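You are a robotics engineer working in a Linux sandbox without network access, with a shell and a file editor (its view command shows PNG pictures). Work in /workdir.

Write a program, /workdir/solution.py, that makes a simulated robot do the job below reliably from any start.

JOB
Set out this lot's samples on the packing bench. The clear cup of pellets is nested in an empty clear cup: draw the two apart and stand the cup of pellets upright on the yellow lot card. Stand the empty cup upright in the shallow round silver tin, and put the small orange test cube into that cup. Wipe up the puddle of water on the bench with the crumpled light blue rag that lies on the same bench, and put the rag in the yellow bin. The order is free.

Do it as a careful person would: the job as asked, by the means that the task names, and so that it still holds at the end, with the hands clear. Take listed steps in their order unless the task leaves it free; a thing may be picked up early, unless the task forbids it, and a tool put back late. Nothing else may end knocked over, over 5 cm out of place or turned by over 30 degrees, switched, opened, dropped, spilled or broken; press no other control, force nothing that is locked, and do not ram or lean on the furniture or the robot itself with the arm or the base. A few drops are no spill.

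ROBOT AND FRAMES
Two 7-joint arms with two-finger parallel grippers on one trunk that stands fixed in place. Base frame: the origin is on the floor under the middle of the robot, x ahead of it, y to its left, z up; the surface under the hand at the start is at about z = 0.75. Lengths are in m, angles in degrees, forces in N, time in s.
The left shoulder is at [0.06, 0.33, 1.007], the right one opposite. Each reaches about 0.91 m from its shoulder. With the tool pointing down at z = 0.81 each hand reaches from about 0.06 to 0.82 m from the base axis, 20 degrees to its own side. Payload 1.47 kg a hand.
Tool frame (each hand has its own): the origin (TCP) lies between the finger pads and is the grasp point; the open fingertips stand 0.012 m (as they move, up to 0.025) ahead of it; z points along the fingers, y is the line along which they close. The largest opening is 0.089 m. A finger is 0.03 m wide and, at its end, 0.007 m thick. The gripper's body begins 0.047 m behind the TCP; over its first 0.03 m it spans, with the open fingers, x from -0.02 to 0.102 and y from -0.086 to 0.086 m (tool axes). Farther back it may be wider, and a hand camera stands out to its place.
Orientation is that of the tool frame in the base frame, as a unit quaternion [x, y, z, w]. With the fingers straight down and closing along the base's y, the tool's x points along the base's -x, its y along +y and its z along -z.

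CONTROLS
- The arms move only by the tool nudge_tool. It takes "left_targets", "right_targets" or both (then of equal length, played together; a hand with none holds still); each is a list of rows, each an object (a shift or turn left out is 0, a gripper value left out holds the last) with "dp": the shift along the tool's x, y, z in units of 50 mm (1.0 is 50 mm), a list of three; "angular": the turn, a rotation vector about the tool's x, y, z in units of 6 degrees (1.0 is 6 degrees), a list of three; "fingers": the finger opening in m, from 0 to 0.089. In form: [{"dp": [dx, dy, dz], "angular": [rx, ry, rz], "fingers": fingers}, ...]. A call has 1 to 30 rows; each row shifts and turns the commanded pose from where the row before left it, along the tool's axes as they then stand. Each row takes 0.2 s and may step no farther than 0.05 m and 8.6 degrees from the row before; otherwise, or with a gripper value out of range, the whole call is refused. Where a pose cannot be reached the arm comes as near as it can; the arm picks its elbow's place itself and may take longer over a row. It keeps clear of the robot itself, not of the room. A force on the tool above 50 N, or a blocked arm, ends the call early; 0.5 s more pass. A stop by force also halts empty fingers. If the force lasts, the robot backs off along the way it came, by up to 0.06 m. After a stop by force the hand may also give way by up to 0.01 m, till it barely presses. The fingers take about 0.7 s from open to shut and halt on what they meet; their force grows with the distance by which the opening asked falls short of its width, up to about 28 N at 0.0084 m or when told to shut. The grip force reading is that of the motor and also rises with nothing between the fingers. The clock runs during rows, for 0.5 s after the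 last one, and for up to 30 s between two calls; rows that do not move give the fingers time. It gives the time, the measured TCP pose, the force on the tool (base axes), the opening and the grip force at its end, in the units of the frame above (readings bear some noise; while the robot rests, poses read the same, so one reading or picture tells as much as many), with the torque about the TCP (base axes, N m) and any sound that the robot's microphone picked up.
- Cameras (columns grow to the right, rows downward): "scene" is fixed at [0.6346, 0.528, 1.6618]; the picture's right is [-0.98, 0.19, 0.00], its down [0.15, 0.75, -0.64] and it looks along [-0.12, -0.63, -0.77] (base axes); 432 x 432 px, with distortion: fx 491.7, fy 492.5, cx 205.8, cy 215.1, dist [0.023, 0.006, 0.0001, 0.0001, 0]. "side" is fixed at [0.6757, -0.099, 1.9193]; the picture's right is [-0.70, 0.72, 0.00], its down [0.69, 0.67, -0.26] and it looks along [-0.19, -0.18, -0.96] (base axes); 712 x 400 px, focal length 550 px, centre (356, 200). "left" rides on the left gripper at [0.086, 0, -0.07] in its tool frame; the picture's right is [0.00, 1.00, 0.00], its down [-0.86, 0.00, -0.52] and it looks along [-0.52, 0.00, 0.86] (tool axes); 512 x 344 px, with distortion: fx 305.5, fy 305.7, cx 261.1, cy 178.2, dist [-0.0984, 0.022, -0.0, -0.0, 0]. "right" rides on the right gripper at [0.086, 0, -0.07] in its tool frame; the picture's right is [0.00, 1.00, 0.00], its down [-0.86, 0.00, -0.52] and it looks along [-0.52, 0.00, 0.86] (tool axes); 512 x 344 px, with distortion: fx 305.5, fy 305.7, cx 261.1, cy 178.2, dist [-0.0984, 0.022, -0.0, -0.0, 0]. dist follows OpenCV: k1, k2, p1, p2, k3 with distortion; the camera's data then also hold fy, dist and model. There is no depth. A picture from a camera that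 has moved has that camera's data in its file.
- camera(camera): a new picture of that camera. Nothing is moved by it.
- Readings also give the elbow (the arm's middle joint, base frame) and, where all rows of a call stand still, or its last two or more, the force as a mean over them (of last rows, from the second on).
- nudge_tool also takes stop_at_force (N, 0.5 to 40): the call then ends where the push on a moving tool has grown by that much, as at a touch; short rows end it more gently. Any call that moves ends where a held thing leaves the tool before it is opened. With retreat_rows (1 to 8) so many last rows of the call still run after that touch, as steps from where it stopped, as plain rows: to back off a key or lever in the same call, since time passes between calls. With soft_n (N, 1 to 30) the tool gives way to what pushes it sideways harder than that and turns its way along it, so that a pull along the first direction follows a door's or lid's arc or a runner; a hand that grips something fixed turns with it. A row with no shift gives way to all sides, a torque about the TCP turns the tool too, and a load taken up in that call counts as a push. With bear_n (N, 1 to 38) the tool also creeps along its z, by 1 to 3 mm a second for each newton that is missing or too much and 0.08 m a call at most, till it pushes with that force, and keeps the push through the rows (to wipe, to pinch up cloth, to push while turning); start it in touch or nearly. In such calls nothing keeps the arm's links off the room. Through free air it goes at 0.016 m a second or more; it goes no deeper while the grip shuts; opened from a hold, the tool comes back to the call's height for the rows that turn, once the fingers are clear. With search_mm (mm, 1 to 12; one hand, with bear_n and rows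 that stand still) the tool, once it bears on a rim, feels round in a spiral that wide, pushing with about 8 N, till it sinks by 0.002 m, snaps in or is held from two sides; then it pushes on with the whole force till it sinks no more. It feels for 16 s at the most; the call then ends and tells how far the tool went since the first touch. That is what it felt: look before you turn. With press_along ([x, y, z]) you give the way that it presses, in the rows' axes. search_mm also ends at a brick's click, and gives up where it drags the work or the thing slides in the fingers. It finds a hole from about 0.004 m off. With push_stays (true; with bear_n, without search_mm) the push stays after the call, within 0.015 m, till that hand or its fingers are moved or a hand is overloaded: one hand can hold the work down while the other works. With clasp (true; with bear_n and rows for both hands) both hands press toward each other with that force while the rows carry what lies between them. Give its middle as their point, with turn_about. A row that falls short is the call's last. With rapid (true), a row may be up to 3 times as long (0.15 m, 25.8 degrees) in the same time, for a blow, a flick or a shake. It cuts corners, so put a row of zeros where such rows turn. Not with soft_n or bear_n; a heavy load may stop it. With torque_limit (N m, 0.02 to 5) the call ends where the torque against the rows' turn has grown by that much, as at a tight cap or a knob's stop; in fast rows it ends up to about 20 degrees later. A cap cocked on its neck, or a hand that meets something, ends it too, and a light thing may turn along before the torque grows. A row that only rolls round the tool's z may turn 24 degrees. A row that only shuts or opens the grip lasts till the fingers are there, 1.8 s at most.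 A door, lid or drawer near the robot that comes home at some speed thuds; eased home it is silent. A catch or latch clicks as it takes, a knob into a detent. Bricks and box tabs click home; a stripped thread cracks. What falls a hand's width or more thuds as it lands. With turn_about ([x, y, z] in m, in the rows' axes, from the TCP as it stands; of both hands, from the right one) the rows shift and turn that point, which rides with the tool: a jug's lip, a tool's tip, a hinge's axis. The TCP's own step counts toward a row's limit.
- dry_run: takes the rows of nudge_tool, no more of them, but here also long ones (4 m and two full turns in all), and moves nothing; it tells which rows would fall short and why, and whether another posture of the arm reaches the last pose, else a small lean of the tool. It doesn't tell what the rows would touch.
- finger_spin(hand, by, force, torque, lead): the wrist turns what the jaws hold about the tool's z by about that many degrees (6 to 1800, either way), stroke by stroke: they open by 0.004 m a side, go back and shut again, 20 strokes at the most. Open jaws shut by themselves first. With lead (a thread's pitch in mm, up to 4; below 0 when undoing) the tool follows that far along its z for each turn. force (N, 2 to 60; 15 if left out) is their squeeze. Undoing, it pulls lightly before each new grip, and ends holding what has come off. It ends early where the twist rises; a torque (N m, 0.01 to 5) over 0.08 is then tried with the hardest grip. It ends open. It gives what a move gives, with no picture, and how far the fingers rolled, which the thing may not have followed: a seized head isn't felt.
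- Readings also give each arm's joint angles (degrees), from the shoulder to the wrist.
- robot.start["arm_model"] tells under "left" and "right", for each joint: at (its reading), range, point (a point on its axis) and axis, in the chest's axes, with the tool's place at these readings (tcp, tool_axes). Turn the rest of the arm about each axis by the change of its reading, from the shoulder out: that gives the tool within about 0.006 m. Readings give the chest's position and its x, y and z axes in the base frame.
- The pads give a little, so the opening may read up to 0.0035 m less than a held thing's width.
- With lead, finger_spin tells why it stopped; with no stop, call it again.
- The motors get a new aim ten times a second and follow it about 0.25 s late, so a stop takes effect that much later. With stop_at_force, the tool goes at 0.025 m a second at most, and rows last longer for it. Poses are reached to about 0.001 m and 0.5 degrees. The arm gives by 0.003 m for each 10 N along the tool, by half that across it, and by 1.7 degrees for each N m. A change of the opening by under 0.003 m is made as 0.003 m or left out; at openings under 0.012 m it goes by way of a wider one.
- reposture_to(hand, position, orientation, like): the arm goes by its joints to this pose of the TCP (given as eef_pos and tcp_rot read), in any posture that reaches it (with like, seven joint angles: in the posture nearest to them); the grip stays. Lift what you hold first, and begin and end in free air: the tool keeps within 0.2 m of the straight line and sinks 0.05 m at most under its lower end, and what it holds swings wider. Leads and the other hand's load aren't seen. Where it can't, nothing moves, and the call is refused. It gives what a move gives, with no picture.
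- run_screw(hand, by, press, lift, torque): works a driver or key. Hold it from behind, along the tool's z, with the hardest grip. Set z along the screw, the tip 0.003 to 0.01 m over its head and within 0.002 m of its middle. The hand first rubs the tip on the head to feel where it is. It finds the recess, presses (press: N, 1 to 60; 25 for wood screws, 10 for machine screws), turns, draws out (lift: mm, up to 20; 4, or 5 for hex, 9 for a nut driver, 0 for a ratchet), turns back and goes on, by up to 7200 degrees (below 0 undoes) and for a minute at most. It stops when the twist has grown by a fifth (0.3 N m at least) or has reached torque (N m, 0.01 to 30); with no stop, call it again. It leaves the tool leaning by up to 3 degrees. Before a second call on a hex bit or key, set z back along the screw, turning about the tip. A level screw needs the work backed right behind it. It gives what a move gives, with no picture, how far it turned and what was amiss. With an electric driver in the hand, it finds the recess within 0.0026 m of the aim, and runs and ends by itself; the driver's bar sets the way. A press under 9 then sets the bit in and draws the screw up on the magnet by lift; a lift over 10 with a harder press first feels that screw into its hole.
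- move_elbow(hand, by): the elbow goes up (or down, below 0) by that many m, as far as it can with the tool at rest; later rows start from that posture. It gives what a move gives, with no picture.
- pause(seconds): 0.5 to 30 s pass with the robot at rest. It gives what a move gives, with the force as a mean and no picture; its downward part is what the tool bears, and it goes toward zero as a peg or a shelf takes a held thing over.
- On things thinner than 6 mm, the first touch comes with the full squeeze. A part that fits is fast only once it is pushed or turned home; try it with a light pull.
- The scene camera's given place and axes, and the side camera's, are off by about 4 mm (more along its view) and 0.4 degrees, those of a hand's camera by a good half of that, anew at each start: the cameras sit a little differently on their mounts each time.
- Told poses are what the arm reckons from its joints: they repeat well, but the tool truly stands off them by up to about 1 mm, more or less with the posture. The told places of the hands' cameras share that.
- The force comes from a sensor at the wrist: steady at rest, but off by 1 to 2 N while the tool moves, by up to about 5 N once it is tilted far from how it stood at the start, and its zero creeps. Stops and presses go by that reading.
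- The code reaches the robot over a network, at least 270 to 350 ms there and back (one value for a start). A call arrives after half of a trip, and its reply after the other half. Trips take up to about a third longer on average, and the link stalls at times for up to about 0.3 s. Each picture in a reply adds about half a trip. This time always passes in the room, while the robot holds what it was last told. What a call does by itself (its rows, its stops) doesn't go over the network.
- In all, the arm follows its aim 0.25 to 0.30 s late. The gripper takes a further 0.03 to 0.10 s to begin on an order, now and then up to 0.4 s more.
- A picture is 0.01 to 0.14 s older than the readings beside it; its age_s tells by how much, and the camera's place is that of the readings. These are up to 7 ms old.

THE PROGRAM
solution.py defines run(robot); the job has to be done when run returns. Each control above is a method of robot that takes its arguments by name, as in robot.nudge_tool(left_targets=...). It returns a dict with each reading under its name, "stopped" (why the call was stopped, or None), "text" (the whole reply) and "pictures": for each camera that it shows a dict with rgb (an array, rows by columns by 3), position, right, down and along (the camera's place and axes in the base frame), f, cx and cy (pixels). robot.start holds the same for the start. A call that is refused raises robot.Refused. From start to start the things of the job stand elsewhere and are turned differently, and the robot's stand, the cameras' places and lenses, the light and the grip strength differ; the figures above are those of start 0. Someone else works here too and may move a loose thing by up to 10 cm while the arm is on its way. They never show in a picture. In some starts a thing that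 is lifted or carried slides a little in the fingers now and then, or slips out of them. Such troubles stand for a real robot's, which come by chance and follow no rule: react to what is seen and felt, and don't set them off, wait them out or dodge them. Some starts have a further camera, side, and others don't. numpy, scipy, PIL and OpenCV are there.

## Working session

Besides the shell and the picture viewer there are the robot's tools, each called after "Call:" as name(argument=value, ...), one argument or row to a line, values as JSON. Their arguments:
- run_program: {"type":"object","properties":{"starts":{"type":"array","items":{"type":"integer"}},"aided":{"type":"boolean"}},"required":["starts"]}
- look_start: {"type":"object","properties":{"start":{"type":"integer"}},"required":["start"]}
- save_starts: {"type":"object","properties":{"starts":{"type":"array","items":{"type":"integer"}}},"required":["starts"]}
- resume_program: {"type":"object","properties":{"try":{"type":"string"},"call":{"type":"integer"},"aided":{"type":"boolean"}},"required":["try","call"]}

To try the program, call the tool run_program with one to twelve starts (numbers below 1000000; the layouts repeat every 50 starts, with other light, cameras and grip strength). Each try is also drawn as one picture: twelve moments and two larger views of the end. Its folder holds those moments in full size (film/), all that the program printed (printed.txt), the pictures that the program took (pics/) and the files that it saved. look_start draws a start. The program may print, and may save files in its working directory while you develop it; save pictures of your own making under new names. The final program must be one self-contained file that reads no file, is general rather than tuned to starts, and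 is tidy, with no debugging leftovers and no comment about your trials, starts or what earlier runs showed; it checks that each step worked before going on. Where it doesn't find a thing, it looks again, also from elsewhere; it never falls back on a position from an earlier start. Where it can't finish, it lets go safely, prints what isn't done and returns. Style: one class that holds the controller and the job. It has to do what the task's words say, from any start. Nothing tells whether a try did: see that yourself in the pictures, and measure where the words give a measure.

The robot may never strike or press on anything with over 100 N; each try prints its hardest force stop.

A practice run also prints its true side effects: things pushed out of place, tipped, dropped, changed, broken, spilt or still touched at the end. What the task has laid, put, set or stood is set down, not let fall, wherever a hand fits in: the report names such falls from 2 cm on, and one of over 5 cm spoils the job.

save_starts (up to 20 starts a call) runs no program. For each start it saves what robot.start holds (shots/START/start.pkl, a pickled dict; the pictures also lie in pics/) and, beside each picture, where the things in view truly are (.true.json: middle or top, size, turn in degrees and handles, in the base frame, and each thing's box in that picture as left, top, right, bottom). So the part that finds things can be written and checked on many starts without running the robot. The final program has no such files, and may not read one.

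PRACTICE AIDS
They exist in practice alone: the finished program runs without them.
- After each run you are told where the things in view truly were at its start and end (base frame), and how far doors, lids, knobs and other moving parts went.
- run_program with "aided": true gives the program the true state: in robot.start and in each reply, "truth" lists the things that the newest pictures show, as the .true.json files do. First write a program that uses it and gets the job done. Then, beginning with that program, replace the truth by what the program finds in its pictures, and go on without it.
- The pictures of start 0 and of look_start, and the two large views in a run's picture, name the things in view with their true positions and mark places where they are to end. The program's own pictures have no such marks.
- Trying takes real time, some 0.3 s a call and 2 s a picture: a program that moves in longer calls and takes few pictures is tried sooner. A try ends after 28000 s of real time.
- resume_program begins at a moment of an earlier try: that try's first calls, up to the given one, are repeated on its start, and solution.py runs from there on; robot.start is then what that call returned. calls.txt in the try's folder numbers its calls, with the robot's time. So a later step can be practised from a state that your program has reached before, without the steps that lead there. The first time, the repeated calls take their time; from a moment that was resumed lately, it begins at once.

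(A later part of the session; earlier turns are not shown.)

```bash
cd /workdir && ls && cat build.sh && wc -l p*.py dev.py && cat p0_head.py p1_arm.py
```

```text
build.sh
dev.py
e1.py
e2.py
e3.py
e4.py
e5.py
e6.py
e7.py
fing.py
geo.py
geomfit.py
job.py
lib.py
mk.sh
mont.py
offl.py
p0_head.py
p1_arm.py
p2_vision.py
p3_job.py
pics
runs
shots
solution.py
start0
stats.py
summ.py
t1.py
t2.py
truth.py
v
#!/bin/bash
cd /workdir
cat p0_head.py p1_arm.py p2_vision.py p3_job.py > job.py
if [ "$1" = final ]; then cp job.py solution.py; else cat job.py dev.py > solution.py; fi
python3 -c "import ast;ast.parse(open('solution.py').read())"
   69 p0_head.py
  126 p1_arm.py
  237 p2_vision.py
  342 p3_job.py
   46 dev.py
  820 total
"""Set out a lot's samples on the packing bench and wipe up a puddle.

The left hand parts the cups, stands them on the card and in the tin and puts
the cube in the empty cup. The right hand wipes and bins the rag. Everything is
found in the hand cameras' pictures, and found again just before it is touched.

A pose is (x, y, z, yaw, pitch): the TCP in the base frame, in m, and the turn
of the downward tool in degrees. At yaw 0 the camera looks along the base's x;
a positive pitch swings the fingers away from the camera.
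"""
from collections import namedtuple
from types import SimpleNamespace

import cv2
import numpy as np
from scipy import ndimage
from scipy.spatial.transform import Rotation

BENCH = 0.75
SHOULDER = {"left": np.array([0.06, 0.33]), "right": np.array([0.06, -0.33])}
SIDE = {"left": 1, "right": -1}
OPEN = 0.089
CELL = 0.002  # side of a cell in a plan view of the bench

# Half sizes in m. A round thing has a radius at its foot and one at its top, a
# box has a half length and a half width.
Shape = namedtuple("Shape", "round a b height")
SHAPES = {
    "pellet cup": Shape(True, 0.027, 0.034, 0.090),
    "empty cup": Shape(True, 0.031, 0.040, 0.080),
    "tin": Shape(True, 0.041, 0.046, 0.023),
    "card": Shape(False, 0.0635, 0.038, 0.001),
    "cube": Shape(False, 0.010, 0.010, 0.020),
    "bin": Shape(False, 0.060, 0.050, 0.075),
}
CUPS = ("pellet cup", "empty cup")
FLOOR = 0.004  # thickness of the tin's and the empty cup's bottom
HOLD_DEPTH = {"pellet cup": 0.012, "empty cup": 0.022, "cube": 0.009}  # fingertips below the thing's top
SQUEEZE = {"pellet cup": 0.009, "empty cup": 0.010, "cube": 0.009}  # opening asked under its width

# Where each hand looks when it searches the bench.
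LOOKOUTS = {
    "left": [(0.35, 0.30), (0.35, -0.02), (0.36, 0.52), (0.50, 0.12), (0.25, 0.12), (0.30, -0.18)],
    "right": [(0.38, -0.24), (0.66, -0.42), (0.62, -0.20), (0.35, -0.02), (0.40, -0.42)],
}
PARKED = {"left": (0.36, 0.36, 1.10, 25, 0), "right": (0.38, -0.44, 1.12, -25, 0)}


class Setback(Exception):
    """A step did not work out and may be tried again."""


class SampleJob:
    """Controls the robot and does the job."""

    def __init__(self, robot):
        self.robot = robot
        self.reading = robot.start
        self.aim = {hand: self.measured(hand) for hand in SIDE}
        self.mount = {hand: np.zeros(3) for hand in SIDE}  # camera shifts in the tool frames
        self.wood = {}  # the bench's colour in each hand camera
        self.held = dict.fromkeys(SIDE)
        self.spot = {}  # (x, y, yaw) of each thing as last seen
        self.base = dict.fromkeys(SHAPES, BENCH)  # height of each thing's foot
        self.base["pellet cup"] += FLOOR
        self.hang = {}  # how far a held thing's foot is below the TCP
        self.nested = True
        self.puddle = None

    # ----------------------------------------------------------------- arms

    def measured(self, hand):
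        return (np.array(self.reading[hand + "_eef_pos"]),
                Rotation.from_quat(self.reading[hand + "_tcp_rot"]))

    @staticmethod
    def attitude(yaw, pitch):
        return Rotation.from_euler("ZY", [yaw, 180 - pitch], degrees=True)

    @staticmethod
    def bearing(hand, point):
        """Direction in degrees and distance of a point from the hand's shoulder, seen from above."""
        x, y = np.asarray(point[:2]) - SHOULDER[hand]
        return np.degrees(np.arctan2(y, x)), np.hypot(x, y)

    def easy_yaw(self, hand, point):
        """The yaw nearest to facing away from the shoulder that the wrist allows with room to spare."""
        return self.bearing(hand, point)[0] + SIDE[hand] * 15

    def pose(self, hand):
        """The commanded pose, its yaw counted the way the wrist has turned."""
        position, rotation = self.aim[hand]
        x_axis, y_axis, z_axis = rotation.as_matrix().T
        wrist = self.bearing(hand, position)[0] + SIDE[hand] * (self.reading[hand + "_joint angles"][6] + 165)
        yaw = wrist + (np.degrees(np.arctan2(-y_axis[0], y_axis[1])) - wrist + 180) % 360 - 180
        return np.array([*position, yaw, np.degrees(np.arctan2(-x_axis[2], -z_axis[2]))])

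    def rows(self, hand, poses):
        """The rows that lead the hand through these poses, and the aim that they leave."""
        position, rotation = self.aim[hand]
        rows = []
        for pose in poses:
            turned = self.attitude(*pose[3:])
            rows.append({"dp": (rotation.inv().apply(pose[:3] - position) / 0.05).tolist(),
                         "angular": ((rotation.inv() * turned).as_rotvec(degrees=True) / 6).tolist()})
            position, rotation = pose[:3], turned
        return rows, (position, rotation)

    def play(self, hand, poses, fingers=None, **options):
        """Run one row per pose. Returns whether a touch that was asked for ended them."""
        rows, aim = self.rows(hand, poses)
        if fingers is not None:
            rows[0]["fingers"] = float(fingers)
        self.reading = self.robot.nudge_tool(**{hand + "_targets": rows}, **options)
        position, rotation = self.measured(hand)
        stopped = self.reading["stopped"]
        miss = np.linalg.norm(position - aim[0])
        on_aim = not stopped and miss < 0.002 and (rotation.inv() * aim[1]).magnitude() < 0.02
        self.aim[hand] = aim if on_aim else (position, rotation)
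        if stopped and "as much as was asked" not in stopped:
            raise Setback(stopped)
        if not stopped and miss > 0.02:
            raise Setback(f"the {hand} arm does not reach far enough")
        return bool(stopped)

    def move(self, hand, goal, speed=0.22, **options):
        """Go straight to a pose, easing in and out, at no more than this speed in m/s."""
        start, goal = self.pose(hand), np.array(goal, float)
        way = goal - start
        count = max(np.linalg.norm(way[:3]) / (0.2 * speed), np.linalg.norm(way[3:]) / 7.5)
        count = max(1, int(np.ceil(count * np.pi / 2)))
        if count > 30:
            return (self.move(hand, start + way / 2, speed, **options)
                    or self.move(hand, goal, speed, **options))
        shares = (1 - np.cos(np.pi * np.arange(1, count + 1) / count)) / 2
        return self.play(hand, start + shares[:, None] * way, **options)

    def lift(self, hand, z, speed=0.22):
        """Go straight up to at least this height."""
        pose = self.pose(hand)
        if pose[2] < z - 0.002:
            pose[2] = z
            self.move(hand, pose, speed)

    def travel(self, hand, goal, speed=0.22, **options):
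        """Go to a pose by a way that passes over everything that stands on the bench."""
        goal = np.array(goal, float)
        level = BENCH + (0.205 if self.held[hand] in ("pellet cup", "empty cup", "rag") else 0.15)
        self.lift(hand, level, speed)
        self.move(hand, [*goal[:2], max(goal[2], level), *goal[3:]], speed, **options)
        if goal[2] < level:
            self.move(hand, goal, speed)

    def settle(self, hand, goal):
        """Take out what is left between the measured place and a nearby goal."""
        for _ in range(2):
            error = goal[:3] - self.measured(hand)[0]
            if np.linalg.norm(error) < 0.0009:
                return
            self.move(hand, [*(self.aim[hand][0] + error), *goal[3:]], 0.05)

    def lower(self, hand, z, force, speed=0.02):
        """Go straight down to this height at most. Returns whether the hand touched something."""
        start = self.pose(hand)
        goal = np.array([*start[:2], z, *start[3:]])
        count = int(np.clip(np.ceil(abs(start[2] - z) / (0.2 * speed)), 1, 30))
        return self.play(hand, np.linspace(start, goal, count + 1)[1:], stop_at_force=force)

    def grip(self, hand, opening):
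        """Ask for a finger opening and return the one that was reached."""
        self.reading = self.robot.nudge_tool(**{hand + "_targets": [{"fingers": float(opening)}, {}]})
        return self.reading[hand + "_gripper_width"]

    def reachable(self, hand, goal):
        poses = np.linspace(self.pose(hand), goal, 13)[1:]
        return "short" not in self.robot.dry_run(**{hand + "_targets": self.rows(hand, poses)[0]})["text"]

    @staticmethod
    def fingertip(opening):
        """How far the fingertips stand ahead of the TCP; their links swing forward as they close."""
        return np.sqrt(0.055 ** 2 - (opening / 2 - 0.009) ** 2) - 0.030

    def finger_points(self, opening):
        """Corner points of both fingers in the tool frame."""
        tip, pad = self.fingertip(opening), opening / 2
        profile = [(0, 0), (0.007, 0), (0.013, 0.012), (0.017, 0.046), (0.045, 0.07), (0, 0.07)]
        return np.array([[(x, side * (pad + out), tip - back) for out, back in profile for x in (-0.015, 0.015)]
                         for side in (-1, 1)])

    def hand_points(self, opening):
        """Points on the outside of fingers, gripper body and camera in the tool frame."""
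        body = [(x, y, -0.048) for x in (-0.027, 0.027) for y in (-0.053, -0.026, 0, 0.026, 0.053)]
        fittings = [(x, y, z) for x, z in ((0.107, -0.078), (0.086, -0.063), (-0.06, -0.08)) for y in (-0.017, 0.017)]
        return np.vstack([*self.finger_points(opening), body, fittings])
```

```bash
cd /workdir && cat p2_vision.py
```

```text
    # ------------------------------------------------------------- pictures

    def look(self, hand):
        """A new view from the hand's camera."""
        view = self.develop(hand, self.robot.camera(camera=hand)["pictures"][hand], self.reading)
        name = self.held[hand]
        if name in CUPS:
            foot, top, _ = self.rings(name, (*view.tcp[:2], 0), view.tcp[2] - self.hang[name])
            self.hide(view, np.vstack([foot[0], top[0]]))
        return view

    def develop(self, hand, picture, reading):
        """Turn a hand camera's picture into a view.

        A view has the camera's geometry and maps of logarithms, relative to the
        bare bench: light, red over green, blue over green, and the red that
        bare bench would have lost to overexposure (burnt).
        """
        rgb = cv2.GaussianBlur(picture["rgb"].astype(np.float32), (0, 0), 0.8)
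        red, light, blue = np.log(rgb + 4).transpose(2, 0, 1)
        red, blue = red - light, blue - light
        sound = (rgb[..., 0] < 246) & (rgb[..., 1] > 0.6 * np.percentile(rgb[..., 1], 75))
        if hand not in self.wood:
            count, reds, blues = np.histogram2d(red[sound], blue[sound], 20, [(-0.01, 0.2), (-0.55, -0.18)])
            i, j = np.unravel_index(ndimage.gaussian_filter(count, 1.5).argmax(), count.shape)
            self.wood[hand] = reds[i:i + 2].mean(), blues[j:j + 2].mean()
        wood_red, wood_blue = self.wood[hand]
        bare = sound & (np.abs(red - wood_red) < 0.04) & (np.abs(blue - wood_blue) < 0.07)
        if bare.sum() > 2000:
            wood_red, wood_blue = np.median(red[bare]), np.median(blue[bare])
        red, blue = red - wood_red, blue - wood_blue
        lost_green = np.maximum(blue, 0) * (rgb[..., 1] > 246)
        burnt = np.maximum(lost_green - red, 0) * (rgb[..., 0] > 246)
        light = light + lost_green
        bare |= burnt > 0
        tcp = np.array(reading[hand + "_eef_pos"])
        tool = Rotation.from_quat(reading[hand + "_tcp_rot"]).as_matrix()
        view = SimpleNamespace(
            light=light - np.median(light[bare] if bare.any() else light), red=red, blue=blue, burnt=burnt,
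            tcp=tcp, tool=tool, opening=reading[hand + "_gripper_width"],
            place=picture["position"] + tool @ self.mount[hand],
            axes=np.array([picture["right"], picture["down"], picture["along"]]),
            focal=np.array([picture["f"], picture.get("fy", picture["f"])]),
            centre=np.array([picture["cx"], picture["cy"]]),
            dist=picture.get("dist", np.zeros(5)),
            clear=np.ones(light.shape, np.float32))
        for finger in self.finger_points(view.opening):
            self.hide(view, tcp + finger @ tool.T)
        return view

    def hide(self, view, points):
        """Mark what lies behind the hull of these points as unseen."""
        hull = cv2.convexHull(np.round(self.project(view, points)).astype(np.int32))
        cv2.fillConvexPoly(view.clear, hull, 0)
        cv2.polylines(view.clear, [hull], True, 0, 14)

    @staticmethod
    def project(view, points):
        """The pixel places of points in the base frame."""
        local = (points - view.place) @ view.axes.T
        depth = np.maximum(local[..., 2:], 1e-3 + np.abs(local[..., :2]).max(-1, keepdims=True) / 3)
        flat = np.where(local[..., 2:] > 0, local[..., :2] / depth, 3.0)
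        square = np.minimum((flat ** 2).sum(-1, keepdims=True), 1.5)
        return flat * (1 + view.dist[0] * square + view.dist[1] * square ** 2) * view.focal + view.centre

    @staticmethod
    def sample(image, pixels):
        """The image's values at these pixel places; zero outside of it."""
        image = image.astype(np.float32, copy=False)
        return ndimage.map_coordinates(image, [pixels[..., 1], pixels[..., 0]], order=1)

    @staticmethod
    def grid(centre, spans, steps):
        """The points of a regular grid round a centre, their coordinates along the last axis."""
        axes = [c + np.arange(-round(span / step), round(span / step) + 1) * step
                for c, span, step in zip(centre, spans, steps)]
        return np.stack(np.meshgrid(*axes, indexing="ij"), -1)

    def plan_view(self, view, images, centre, span, z=BENCH):
        """The (x, y) of square cells round a centre, and the images as they lie on them at height z."""
        cells = self.grid((*centre[:2], z), (span, span, 0), (CELL, CELL, 1))[:, :, 0]
        pixels = self.project(view, cells)
        return cells[..., :2], [self.sample(image, pixels) for image in images]

    def calibrate(self, hand, views):
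        """Find the camera's shift on its mount from the outline of the open fingers."""
        view = views[-1]
        bright = np.clip(np.exp(np.max([each.light for each in views], 0)), 0.2, 0.6)
        pad = view.opening / 2 + 0.0002
        corners = np.array([[0.0147, pad + 0.0073, -0.002], [0.0147, pad + 0.0073, 0.0114],
                            [0.0147, pad, 0.0114], [-0.0147, pad, 0.0114], [-0.0147, pad, -0.009]])
        normals = np.repeat([[0, 1, 0], [0.5, 0, 0.85], [0, -1, 0], [0, -1, 0]], 6, 0)
        edge = np.linspace(corners[:-1], corners[1:], 10, axis=1)[:, 2:-2].reshape(-1, 3)
        edge, normals = (np.vstack([part, part * (1, -1, 1)]) for part in (edge, normals))
        shift = np.zeros(3)
        for span, step, gap in ((0.009, 0.0015, 0.0015), (0.0015, 0.0005, 0.0007), (0.0006, 0.0002, 0.0005)):
            shifts = self.grid(shift, [span] * 3, [step] * 3).reshape(-1, 3)
            outside, inside = (
                self.sample(bright, self.project(view, view.tcp + (points - shifts[:, None]) @ view.tool.T))
                for points in (edge + gap * normals, edge - gap * normals))
            shift = shifts[(outside - inside).mean(1).argmax()]
        self.mount[hand] = self.mount[hand] + shift
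        for view in views:
            view.place = view.place + view.tool @ shift

    # ------------------------------------------------------- finding things

    @staticmethod
    def colouring(view, name):
        """A map that rises by about 1 across the thing's outline, and where its colour may be showing."""
        light, red, blue, burnt = view.light, view.red, view.blue, view.burnt > 0.01
        grey = blue - red
        if name == "cube":
            return np.clip(red, 0, 0.6) / 0.5, (red > 0.33) & (blue < -0.15) & (light > -1.5)
        if name == "bin":
            return np.clip(-blue, 0, 0.9) / 0.8, (blue < -0.6) & ((red > 0.1) | burnt) & (red < 0.5)
        if name == "card":
            return np.clip(-blue, -0.2, 0.5) / 0.4, (blue < -0.25) & (np.abs(red) < 0.09) & (light > -0.5) | burnt
        if name == "tin":
            return np.clip(grey, 0, 0.5) / 0.4, (grey > 0.28) & (grey < 0.65) & (light > -1.0) & (red > -0.2)
        return np.clip(grey, -1, 0.45) / 0.13, (grey > 0.06) & (grey < 0.45) & (light > -1.0)

    @staticmethod
    def rings(name, spots, base):
        """Foot points, top points and outward normals round a thing at each (x, y, yaw)."""
        shape = SHAPES[name]
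        if shape.round:
            angle = np.radians(np.arange(0, 360, 5))
            normal = np.c_[np.cos(angle), np.sin(angle)]
            foot, top = shape.a * normal, shape.b * normal
        else:
            normal = np.repeat([[1, 0], [0, 1], [-1, 0], [0, -1]], 12, 0)
            along = np.tile(np.linspace(-0.9, 0.9, 12), 4)[:, None] * normal[:, ::-1]
            foot = top = (normal + along) * (shape.a, shape.b)
        spots = np.atleast_2d(spots)
        turns = Rotation.from_euler("z", -spots[:, 2], degrees=True).as_matrix()[:, :2]
        origin = np.c_[spots[:, :2], np.full(len(spots), base)][:, None]
        return origin + foot @ turns, origin + top @ turns + (0, 0, shape.height), normal @ turns

    def outline_score(self, view, name, spots, gap):
        """For each spot, the contrast across the thing's outline and the share of it in the thing's colour.

        Both are sampled a gap of pixels from the outline, and fall off where under half of it is seen.
        """
        shape = SHAPES[name]
        foot, top, normal = self.rings(name, spots, self.base[name])
        flare = (shape.b - shape.a) / shape.height if shape.round else 0
        sight = view.place - foot
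        facing = ((normal * sight).sum(2) - flare * sight[..., 2]) / np.linalg.norm(sight[..., :2], axis=2)
        # The outline runs along the foot of walls that face the camera and the top of the others.
        edge = foot + np.clip(0.5 - facing / 0.35, 0, 1)[..., None] * (top - foot)
        normal = normal * gap * np.linalg.norm(view.place - edge, axis=2, keepdims=True) / view.focal[0]
        inside, outside = self.project(view, edge - normal), self.project(view, edge + normal)
        rise, colour = self.colouring(view, name)
        gain = 1.5 + 1.5 * (self.sample(view.burnt, outside) > 0.05)
        contrast = np.tanh(gain * (self.sample(rise, inside) - self.sample(rise, outside)))
        seen = self.sample(view.clear, inside) * self.sample(view.clear, outside) > 0.99
        count = np.maximum(seen.sum(1), 0.5 * seen.shape[1])
        return (contrast * seen).sum(1) / count, (self.sample(colour, inside) * seen).sum(1) / count

    def pellets_at(self, view, places):
        """Whether the dark, grainy look of pellets shows in a cup that stood at each of these places."""
        grain = np.abs(view.light - cv2.GaussianBlur(view.light, (0, 0), 2.5))
        patch = self.grid((0, 0, BENCH + 0.032), (0.012, 0.012, 0), (0.004, 0.004, 1)).reshape(-1, 3)
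        pixels = self.project(view, np.c_[places, np.zeros(len(places))][:, None] + patch)
        light, grey = self.sample(view.light, pixels), self.sample(view.blue - view.red, pixels)
        grainy = np.median(self.sample(grain, pixels), 1) > 0.02
        return grainy & (light.mean(1) < -0.15) & (light.mean(1) > -0.9) & (grey.mean(1) < 0.45)

    def fit(self, view, name, near=None, within=0.13):
        """The thing's (x, y, yaw) in this view, or None; anywhere, or within a distance of a place."""
        shape, base = SHAPES[name], self.base[name]
        step = 0.004 if name == "cube" else 0.005
        centre, spans = ((0.42, 0.05), (0.28, 0.65)) if near is None else (near[:2], (within, within))
        places = self.grid(centre, spans, (step, step)).reshape(-1, 2)
        middles = self.project(view, np.c_[places, np.full(len(places), base + shape.height / 2)])
        possible = np.maximum(self.colouring(view, name)[1], 1 - view.clear)
        places = places[self.sample(cv2.blur(possible, (5, 5)), middles) > 0.3]
        if name in CUPS and near is None or name in CUPS and within > 0.03:
            places = places[self.pellets_at(view, places) == (name == "pellet cup" or self.nested)]
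        if not len(places):
            return None
        yaws = [0] if shape.round else np.arange(0, 90, 15) if name == "cube" else np.arange(0, 180, 10)
        spots = np.array([(x, y, yaw) for x, y in places for yaw in yaws])
        coarse = max(3.0, 0.004 * view.focal[0] / (view.place[2] - base))
        scores = np.concatenate([np.prod(self.outline_score(view, name, part, coarse), 0)
                                 for part in np.array_split(spots, len(spots) // 4000 + 1)])
        spot = spots[scores.argmax()]
        for span, step, twist, gap in ((0.005, 0.001, 2.5, 2.5), (0.001, 0.00025, 0.6, 1.5)):
            spots = self.grid(spot, (span, span, 0 if shape.round else 4 * twist), (step, step, twist)).reshape(-1, 3)
            spot = spots[self.outline_score(view, name, spots, gap)[0].argmax()]
        contrast, colour = self.outline_score(view, name, spot, 3.0)
        self.last_fit = (contrast[0], colour[0])
        return spot if contrast[0] > 0.55 and colour[0] > 0.55 else None

    @staticmethod
    def rag_colour(view):
        return (view.red < -0.19) & (view.red > -0.55) & (view.blue > 0.18) & (view.blue < 0.65) & (view.light > -1.2)

    def fit_rag(self, view):
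        """The (x, y, yaw) of the rag's middle and long axis where it lies on the bench, or None."""
        bare = (np.abs(view.red) < 0.12) & (view.light > -1.0)
        cells, (cloth, bare, clear) = self.plan_view(
            view, [self.rag_colour(view), bare, view.clear], (0.55, -0.3), 0.42, BENCH + 0.012)
        labels, _ = ndimage.label(ndimage.binary_closing(cloth * clear > 0.5, iterations=2))
        areas = np.bincount(labels.ravel())[1:] * CELL ** 2
        for label in np.argsort(-areas)[:np.count_nonzero(areas > 0.0012)] + 1:
            blob = labels == label
            ring = ndimage.binary_dilation(blob, iterations=8) & ~ndimage.binary_dilation(blob, iterations=4)
            if areas[label - 1] < 0.03 and bare[ring & (clear > 0.5)].sum() > 0.5 * ring.sum():
                points = cells[blob]
                axis = np.linalg.eigh(np.cov(points.T))[1][:, 1]
                return np.array([*points.mean(0), np.degrees(np.arctan2(axis[1], axis[0]))])
        return None

    def wet_patches(self, view, centre, span):
        """The (x, y) of the wet cells of each patch round a centre, largest first, and of the cells seen.

        Water is a little greyer than the bench about it, with a sharp edge.
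        """
        grey = view.blue - view.red - view.burnt
        flat = (np.abs(view.red + view.burnt) < 0.12) | (view.burnt > 0)
        flat &= (grey > -0.18) & (grey < 0.27) & (view.light > -0.9) & (view.clear > 0)
        # Glints are small; the rims of other things blend into the bench and would pass for water.
        other = cv2.morphologyEx((~flat).astype(np.uint8), cv2.MORPH_OPEN, np.ones((5, 5)))
        flat &= cv2.dilate(other, np.ones((11, 11))) == 0
        cells, (grey, seen) = self.plan_view(view, [cv2.GaussianBlur(grey, (0, 0), 1), flat], centre, span)
        seen = seen > 0.5
        dry = seen & (grey < 0.07)
        for _ in range(2):
            weight = ndimage.gaussian_filter(dry.astype(float), 0.025 / CELL) + 1e-4
            excess = grey - ndimage.gaussian_filter(grey * dry, 0.025 / CELL) / weight
            dry = seen & ~ndimage.binary_dilation(seen & (excess > 0.035), iterations=2)
        labels, count = ndimage.label(ndimage.binary_opening(seen & (excess > 0.05), np.ones((2, 2))))
        patches = [cells[labels == label] for label in range(1, count + 1)]
        return sorted(patches, key=len, reverse=True), cells[seen]
```

```bash
cd /workdir && cat p3_job.py dev.py
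```

```text
    # ------------------------------------------------- going to see a thing

    def overview(self, hand, place, height=0.23):
        """A pose from which the camera has this place well in view; a held cup stays upright."""
        yaw = self.easy_yaw(hand, place)
        back = max(0.0, self.bearing(hand, place)[1] - 0.5)
        pitch = np.degrees(np.arctan2(back + 0.07, height + 0.08)) - 31
        if self.held[hand] in CUPS:
            pitch = 0
        return np.array([*(np.array(place[:2]) - back * self.heading(yaw)), BENCH + height, yaw, pitch])

    @staticmethod
    def heading(yaw):
        return np.array([np.cos(np.radians(yaw)), np.sin(np.radians(yaw))])

    def see(self, view, name, near=None, within=0.13):
        """Note the thing's place if this view shows it. Returns whether it does."""
        if name == "rag":
            spot = self.fit_rag(view)
        else:
            # While the cups are nested, the outer one gives the outline of both.
            spot = self.fit(view, "empty cup" if self.nested and name in CUPS else name, near, within)
        if spot is not None:
            self.spot.update(dict.fromkeys(CUPS if self.nested and name in CUPS else [name], spot))
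        return spot is not None

    def find(self, hand, name):
        """A view of the thing from close by; where it is not as last seen, the bench is searched."""
        known = [(self.spot[name], 0.23), (self.spot[name], 0.32)] if name in self.spot else []
        for place, height in known + [(place, 0.30) for place in LOOKOUTS[hand]]:
            for _ in range(3):
                self.travel(hand, self.overview(hand, place, height))
                view = self.look(hand)
                if not self.see(view, name):
                    break
                if self.apart(self.spot[name], place) < 0.05:
                    return view
                place, height = self.spot[name], 0.23
        raise Setback(f"the {name} is nowhere to be seen")

    @staticmethod
    def apart(one, other):
        return np.hypot(one[0] - other[0], one[1] - other[1])

    def survey(self):
        """Calibrate both cameras and take first note of where things are."""
        self.travel("right", PARKED["right"], fingers=OPEN)
        for hand, names in (("left", ("tin", "card", "cube", "pellet cup")), ("right", ("bin", "rag"))):
            views = []
            for place in LOOKOUTS[hand][:2]:
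                self.travel(hand, self.overview(hand, place, 0.32), fingers=OPEN)
                views.append(self.look(hand))
            self.travel(hand, PARKED[hand])
            self.calibrate(hand, views)
            for view in views:
                for name in names:
                    if name not in self.spot:
                        self.see(view, name)

    def choose_turn(self, hand, view, name, z, opening, turns):
        """Of these (yaw, pitch, cost), the turn that leaves the hand most room at the thing, within reach."""
        place = self.spot[name][:2]
        solid = ((view.red > 0.11) | (view.light < -0.9)) & (view.clear > 0)
        cells, (solid,) = self.plan_view(view, [solid], place, 0.16)
        solid = ndimage.binary_opening(solid > 0.5, iterations=2)
        if "cube" in self.spot:
            solid &= np.linalg.norm(cells - self.spot["cube"][:2], axis=2) > 0.03
        room = ndimage.distance_transform_edt(~solid) * CELL if solid.any() else np.ones(solid.shape)
        posts = [(SHOULDER[hand], 0.08, BENCH + 0.5)] + [
            (self.spot[other][:2], SHAPES[other].b, self.base[other] + SHAPES[other].height)
            for other in (*CUPS, "tin")
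            if other in self.spot and other != self.held[hand] and self.apart(self.spot[other], place) > 0.03]
        easy = self.easy_yaw(hand, place)
        ranked = []
        for yaw, pitch, cost in turns:
            swing = (SIDE[hand] * (yaw - easy) + 10) % 360 - 10
            if swing > 300:
                continue
            points = (*place, z) + self.attitude(yaw, pitch).apply(self.hand_points(opening))
            aside = self.sample(room, ((points[:, :2] - cells[0, 0]) / CELL)[:, ::-1])
            gaps = [np.hypot(aside, np.maximum(points[:, 2] - BENCH - SHAPES["bin"].height, 0))]
            gaps += [np.hypot(np.maximum(np.linalg.norm(points[:, :2] - middle, axis=1) - radius, 0),
                              np.maximum(points[:, 2] - top, 0)) for middle, radius, top in posts]
            tight = (np.maximum(0.022 - np.min(gaps, 0), 0) / 0.022) ** 2
            ranked.append((cost + swing / 360 + 6 * tight.max() + tight.sum(), easy + SIDE[hand] * swing, pitch))
        for _, yaw, pitch in sorted(ranked)[:12]:
            if self.reachable(hand, [*place, z, yaw, pitch]):
                return yaw, pitch
        raise Setback(f"the {name} is out of reach")

    def close_in(self, hand, name, z, opening, heights, turns):
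        """Come down over a thing to these heights above z, finding it afresh at each.

        turns() gives the turns to choose from. Returns the pose at the thing.
        """
        for _ in range(4):
            view = self.find(hand, name)
            yaw, pitch = self.choose_turn(hand, view, name, z, opening, turns())
            fingers = None if self.held[hand] else opening
            for height in heights:
                before = self.spot[name]
                pose = [*before[:2], z + height, yaw, pitch]
                if height == heights[0]:
                    self.travel(hand, pose, fingers=fingers)
                else:
                    self.move(hand, [*pose[:2], *self.pose(hand)[2:]])
                    self.move(hand, pose, 0.1)
                if not self.see(self.look(hand), name, before) or self.apart(self.spot[name], before) > 0.012:
                    break
            else:
                self.settle(hand, np.array([*self.spot[name][:2], z + heights[-1], yaw, pitch]))
                return
        raise Setback(f"the {name} cannot be made out from close by")

    # ------------------------------------------------------ cups and cube

    def take(self, name, opening, heights, turns):
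        """Grip a cup or the cube across its top with the left hand."""
        hand, shape = "left", SHAPES[name]
        width = 2 * shape.b
        z = self.base[name] + shape.height - HOLD_DEPTH[name] + self.fingertip(width)
        self.close_in(hand, name, z, opening, heights, turns)
        if self.lower(hand, z, 2.0):
            raise Setback(f"the fingers met something on the way down to the {name}")
        view = self.look(hand)
        if self.see(view, name, self.spot[name]) and self.apart(self.spot[name], view.tcp) > 0.008:
            raise Setback(f"the {name} is no longer between the fingers")
        if not -0.007 < self.grip(hand, width - SQUEEZE[name]) - width < 0.005:
            self.grip(hand, opening)
            raise Setback(f"the fingers did not close on the {name}")
        self.held[hand] = name
        self.hang[name] = self.measured(hand)[0][2] - self.base[name]

    def check_hold(self, hand):
        """Raise a setback if the fingers have lost what they held."""
        name = self.held[hand]
        least = 0.0008 if name == "rag" else 2 * SHAPES[name].b - SQUEEZE[name] + 0.0012
        if self.reading[hand + "_gripper_width"] < least:
            self.held[hand] = None
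            raise Setback(f"the {name} slipped out of the fingers")

    def stand_cup(self, name, target, seat):
        """Take a cup and stand it on the target, whose surface is at this height."""
        hand = "left"
        upright = [(yaw, 0, 0) for yaw in range(0, 360, 15)]
        if self.held[hand] != name:
            self.find(hand, target)
            self.take(name, OPEN, (0.08, 0.025), lambda: upright)
            self.nested = False
            self.lift(hand, BENCH + 0.205, 0.08)
            self.check_hold(hand)
        z = seat + self.hang[name]
        self.close_in(hand, target, z, OPEN, (0.11, 0.045), lambda: upright)
        self.check_hold(hand)
        self.lower(hand, z + 0.012, 1.5) or self.lower(hand, z - 0.008, 1.2, 0.008)
        if self.measured(hand)[0][2] > z + 0.016:
            raise Setback(f"the {name} met something above the {target}")
        self.let_go(hand, OPEN)
        self.base[name], self.spot[name] = seat, np.array([*self.pose(hand)[:2], 0])

    def let_go(self, hand, opening):
        self.grip(hand, opening)
        self.held[hand] = None
        self.lift(hand, BENCH + 0.16, 0.12)

    def stands_on(self, name, target):
        """Whether the cup is seen upright on the middle of its target."""
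        hand = "left"
        self.travel(hand, self.overview(hand, self.spot[name]))
        view = self.look(hand)
        self.see(view, target, self.spot[target])
        return (self.see(view, name, self.spot[name], 0.02)
                and self.apart(self.spot[name], self.spot[target]) < 0.018)

    def put_cube_in_cup(self):
        hand = "left"
        if self.held[hand] != "cube":
            self.take("cube", 0.04, (0.10, 0.03), lambda: [
                (self.spot["cube"][2] + face + skew, pitch, abs(skew) / 12 + abs(pitch) / 12)
                for face in range(0, 360, 90) for skew in (0, -12, 12, -24, 24) for pitch in (0, 12, 22)])
            self.lift(hand, BENCH + 0.15, 0.12)
            self.check_hold(hand)
        # The knuckles flare out 0.05 m behind the fingertips, so that is how deep they go.
        z = self.base["empty cup"] + SHAPES["empty cup"].height - 0.05 + self.fingertip(0.02)
        self.close_in(hand, "empty cup", z, 0.02, (0.11,), lambda: [(yaw, 0, 0) for yaw in range(0, 360, 15)])
        self.check_hold(hand)
        if self.lower(hand, z, 1.5) and self.measured(hand)[0][2] > z + 0.012:
            raise Setback("the cube met the cup's rim")
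        self.let_go(hand, 0.025)

    def cube_is_in_cup(self):
        hand = "left"
        self.travel(hand, self.overview(hand, self.spot["empty cup"]))
        view = self.look(hand)
        cells, (orange,) = self.plan_view(view, [view.red > 0.2], self.spot["empty cup"], 0.03, BENCH + 0.025)
        inside = np.linalg.norm(cells - self.spot["empty cup"][:2], axis=2) < 0.03
        return orange[inside].sum() * CELL ** 2 > 0.0002

    # ------------------------------------------------------- rag and water

    def find_puddle(self):
        """The (x, y) of the puddle's cells."""
        hand = "right"
        for place in LOOKOUTS[hand][1:] + LOOKOUTS[hand][:1]:
            for _ in range(2):
                self.travel(hand, self.overview(hand, place))
                patches, _ = self.wet_patches(self.look(hand), place, 0.24)
                if not patches or len(patches[0]) * CELL ** 2 < 0.0008:
                    break
                middle = patches[0].mean(0)
                if self.apart(middle, place) < 0.03:
                    return np.vstack([patch for patch in patches if self.apart(patch.mean(0), middle) < 0.07])
                place = middle
        raise Setback("the puddle is nowhere to be seen")

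    def take_rag(self):
        """Pinch the rag's folds so that cloth stands out beyond the fingertips."""
        hand = "right"
        for _ in range(3):
            self.find(hand, "rag")
            before = self.spot["rag"]
            easy = self.easy_yaw(hand, before)
            distance = self.bearing(hand, before)[1]
            pitch = np.clip((distance - 0.68) * 230, 0, 35)
            swing = (before[2] - easy + 135) % 180 - 135
            yaw = easy + np.clip(swing, -25 if pitch > 5 else -135, 12)
            ahead = self.fingertip(0) * np.sin(np.radians(pitch)) * self.heading(yaw)
            self.travel(hand, [*(before[:2] - ahead), BENCH + 0.09, yaw, pitch], fingers=0.065)
            if self.see(self.look(hand), "rag") and self.apart(self.spot["rag"], before) < 0.025:
                break
        else:
            raise Setback("the rag cannot be made out from close by")
        self.move(hand, [*(self.spot["rag"][:2] - ahead), BENCH + 0.06, yaw, pitch])
        self.lower(hand, BENCH + 0.034, 4.0)
        self.grip(hand, 0)
        self.held[hand] = "rag"
        self.lift(hand, BENCH + 0.14, 0.12)
        self.check_hold(hand)

    def wipe(self, cells):
        """Wipe over these cells in overlapping strokes across the rag's length."""
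        hand = "right"
        yaw = self.easy_yaw(hand, cells.mean(0))
        axes = np.array([self.heading(yaw), self.heading(yaw + 90)])
        low, high = (cells @ axes.T).min(0), (cells @ axes.T).max(0)
        lanes = np.linspace(low[0], high[0], int((high[0] - low[0]) / 0.02) + 2)
        ends = [high[1] + 0.025, low[1] - 0.025]
        self.travel(hand, [*np.array([lanes[0], ends[0]]) @ axes, BENCH + 0.06, yaw, 0])
        self.lower(hand, BENCH + 0.02, 3.0)
        for lane in lanes:
            start = self.pose(hand)
            first, last = (np.array([*np.array([lane, end]) @ axes, *start[2:]]) for end in ends)
            count = int(np.clip(self.apart(first, last) / 0.01, 1, 27))
            self.play(hand, [(start + first) / 2, *np.linspace(first, last, count + 1)], bear_n=5)
            self.check_hold(hand)
            ends.reverse()
        self.lift(hand, BENCH + 0.14, 0.12)

    def water_left(self):
        """The (x, y) of the cells in and round the puddle that are still wet, looked at past the held rag."""
        hand = "right"
        middle = self.puddle.mean(0)
        radius = np.linalg.norm(self.puddle - middle, axis=1).max() + 0.05
        yaw = self.easy_yaw(hand, middle)
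        wet = [np.empty((0, 2))]
        for side in (1, -1):
            place = middle + side * 0.08 * self.heading(yaw + 90)
            self.travel(hand, [*place, BENCH + 0.24, yaw, 0])
            wet += [patch for patch in self.wet_patches(self.look(hand), middle, radius + 0.04)[0]
                    if len(patch) >= 6 and self.apart(patch.mean(0), middle) < radius]
        return np.vstack(wet)

    def wipe_up(self):
        if self.puddle is None:
            self.puddle = self.find_puddle()
        if self.held["right"] != "rag":
            self.take_rag()
        self.wipe(self.puddle)
        for _ in range(4):
            wet = self.water_left()
            if not len(wet):
                return
            self.wipe(wet)

    def bin_rag(self):
        hand = "right"
        if self.held[hand] != "rag":
            self.take_rag()
        z = BENCH + 0.05
        self.close_in(hand, "bin", z, 0.0, (0.16,), lambda: [(self.spot["bin"][2] + half, 0, 0) for half in (0, 180)])
        self.check_hold(hand)
        self.move(hand, [*self.pose(hand)[:2], BENCH + 0.11, *self.pose(hand)[3:]], 0.1)
        self.lower(hand, BENCH + 0.042, 2.0)
        self.let_go(hand, 0.025)

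    def rag_is_in_bin(self):
        view = self.find("right", "bin")
        return True

    # -------------------------------------------------------------- the job

    def attempt(self, hand, work, check):
        """Do a step until its check passes, a few times at most. Returns what went wrong, or None."""
        trouble = None
        for _ in range(4):
            try:
                work()
                if check():
                    return None
                trouble = "it does not look right"
            except (Setback, self.robot.Refused) as setback:
                trouble = str(setback)
            self.note(trouble)
        return trouble

    def note(self, text):
        print("SETBACK", text)

    def run(self):
        self.survey()
        steps = [
            ("stand the cup of pellets on the card", "left",
             lambda: self.stand_cup("pellet cup", "card", BENCH + 0.001), lambda: self.stands_on("pellet cup", "card")),
            ("stand the empty cup in the tin", "left",
             lambda: self.stand_cup("empty cup", "tin", BENCH + FLOOR), lambda: self.stands_on("empty cup", "tin")),
            ("put the cube into the empty cup", "left", self.put_cube_in_cup, self.cube_is_in_cup),
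            ("wipe up the puddle", "right", self.wipe_up, lambda: True),
            ("put the rag in the bin", "right", self.bin_rag, self.rag_is_in_bin),
        ]
        busy = "left"
        for task, hand, work, check in steps:
            if hand != busy:
                self.travel(busy, PARKED[busy])
                busy = hand
            trouble = self.attempt(hand, work, check)
            if trouble:
                print(f"Not done: {task} ({trouble}).")
        self.travel(busy, PARKED[busy])


def run(robot):
    SampleJob(robot).run()


# ======================= development wrapper =======================
import pickle, time, traceback
NM={'pellet cup':'sample cup','empty cup':'weighing cup','tin':'empty sample tin','card':'lot card','cube':'orange test cube','bin':'parts bin','rag':'bench rag'}
class Tap:
    def __init__(s,robot): s.r=robot; s.start=robot.start; s.Refused=robot.Refused; s.T={}; s.n=0; s.pics=[]; s.log=open('log.txt','w'); s.t=0; s.track(robot.start); s.short=[]
    def track(s,r):
        s.t=r.get('time_s',s.t)
        for t in r.get('truth',[]) or []:
            if t['name'] in NM.values(): s.T[t['name']]=t
    def say(s,*a): print('[%d %.0fs]'%(s.n,s.t),*a,file=s.log,flush=True)
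    def __getattr__(s,name):
        f=getattr(s.r,name)
        def g(**kw):
            r=f(**kw); s.n+=1; s.track(r)
            if name=='nudge_tool':
                h='left' if 'left_targets' in kw else 'right'
                s.say('  ',h,len(kw[h+'_targets']),{k:v for k,v in kw.items() if 'targets' not in k} or '',r[h+'_eef_pos'],'F',r[h+'_force'],'w',r[h+'_gripper_width'],'g',r[h+'_grasp_force'],'q7',r[h+'_joint angles'][6],'ez %.2f'%r[h+'_elbow'][2],r['stopped'] or '',{k:v for k,v in r.items() if 'sound' in k or 'hear' in k} or '')
            if name=='camera': s.pic=r
            if name=='dry_run' and 'short' in r['text']: s.say('   dry',r['text'][:150])
            return r
        return g
class Dev(SampleJob):
    def __init__(s,robot): s.tap=Tap(robot); s.recs=[]; super().__init__(s.tap)
    def look(s,hand):
        v=super().look(hand); p=dict(s.tap.pic['pictures'][hand]); v.id=s.tap.n
        p['png']=cv2.imencode('.png',p.pop('rgb'))[1]
        s.recs.append(dict(id=v.id,hand=hand,pic=p,reading={k:x for k,x in s.reading.items() if k not in('pictures','truth','text')},truth=dict(s.tap.T),held=s.held[hand],hang=dict(s.hang),base=dict(s.base),nested=s.nested,spot=dict(s.spot),mount=dict(s.mount),wood=dict(s.wood),caller=traceback.extract_stack()[-2].name,fits=[]))
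        s.tap.say('look',hand,s.recs[-1]['caller']); return v
    def see(s,view,name,*a,**k):
        s.last_fit=(0,0); t0=time.process_time(); ok=super().see(view,name,*a,**k); t=s.tap.T.get(NM[name]); e=''
        if ok and t: e='err %s'%np.round((s.spot[name][:2]-t['centre'][:2])*1000,1)+(' yaw %.0f'%((s.spot[name][2]-t['yaw']+45)%90-45) if name in('cube','card','bin') else '')
        s.tap.say('see',name,'in',view.id,np.round(s.spot[name],4) if ok else 'NO',e,np.round(s.last_fit,2),'cpu %.1f'%(time.process_time()-t0))
        for r in s.recs:
            if r['id']==view.id: r['fits'].append((name,a,k,s.spot[name] if ok else None))
        return ok
    def wet_patches(s,view,*a):
        r=super().wet_patches(view,*a); s.tap.say('wet',[(len(p),np.round(p.mean(0),3).tolist()) for p in r[0][:6]]); return r
    def choose_turn(s,*a):
        r=super().choose_turn(*a); s.tap.say('turn',a[2],np.round(r)); return r
    def note(s,text): s.tap.say('SETBACK',text); print('[%d %.0fs] SETBACK'%(s.tap.n,s.tap.t),text[:150])
def run(robot):
    d=Dev(robot)
    try: d.run()
    finally: pickle.dump(d.recs,open('recs.pkl','wb'))
```

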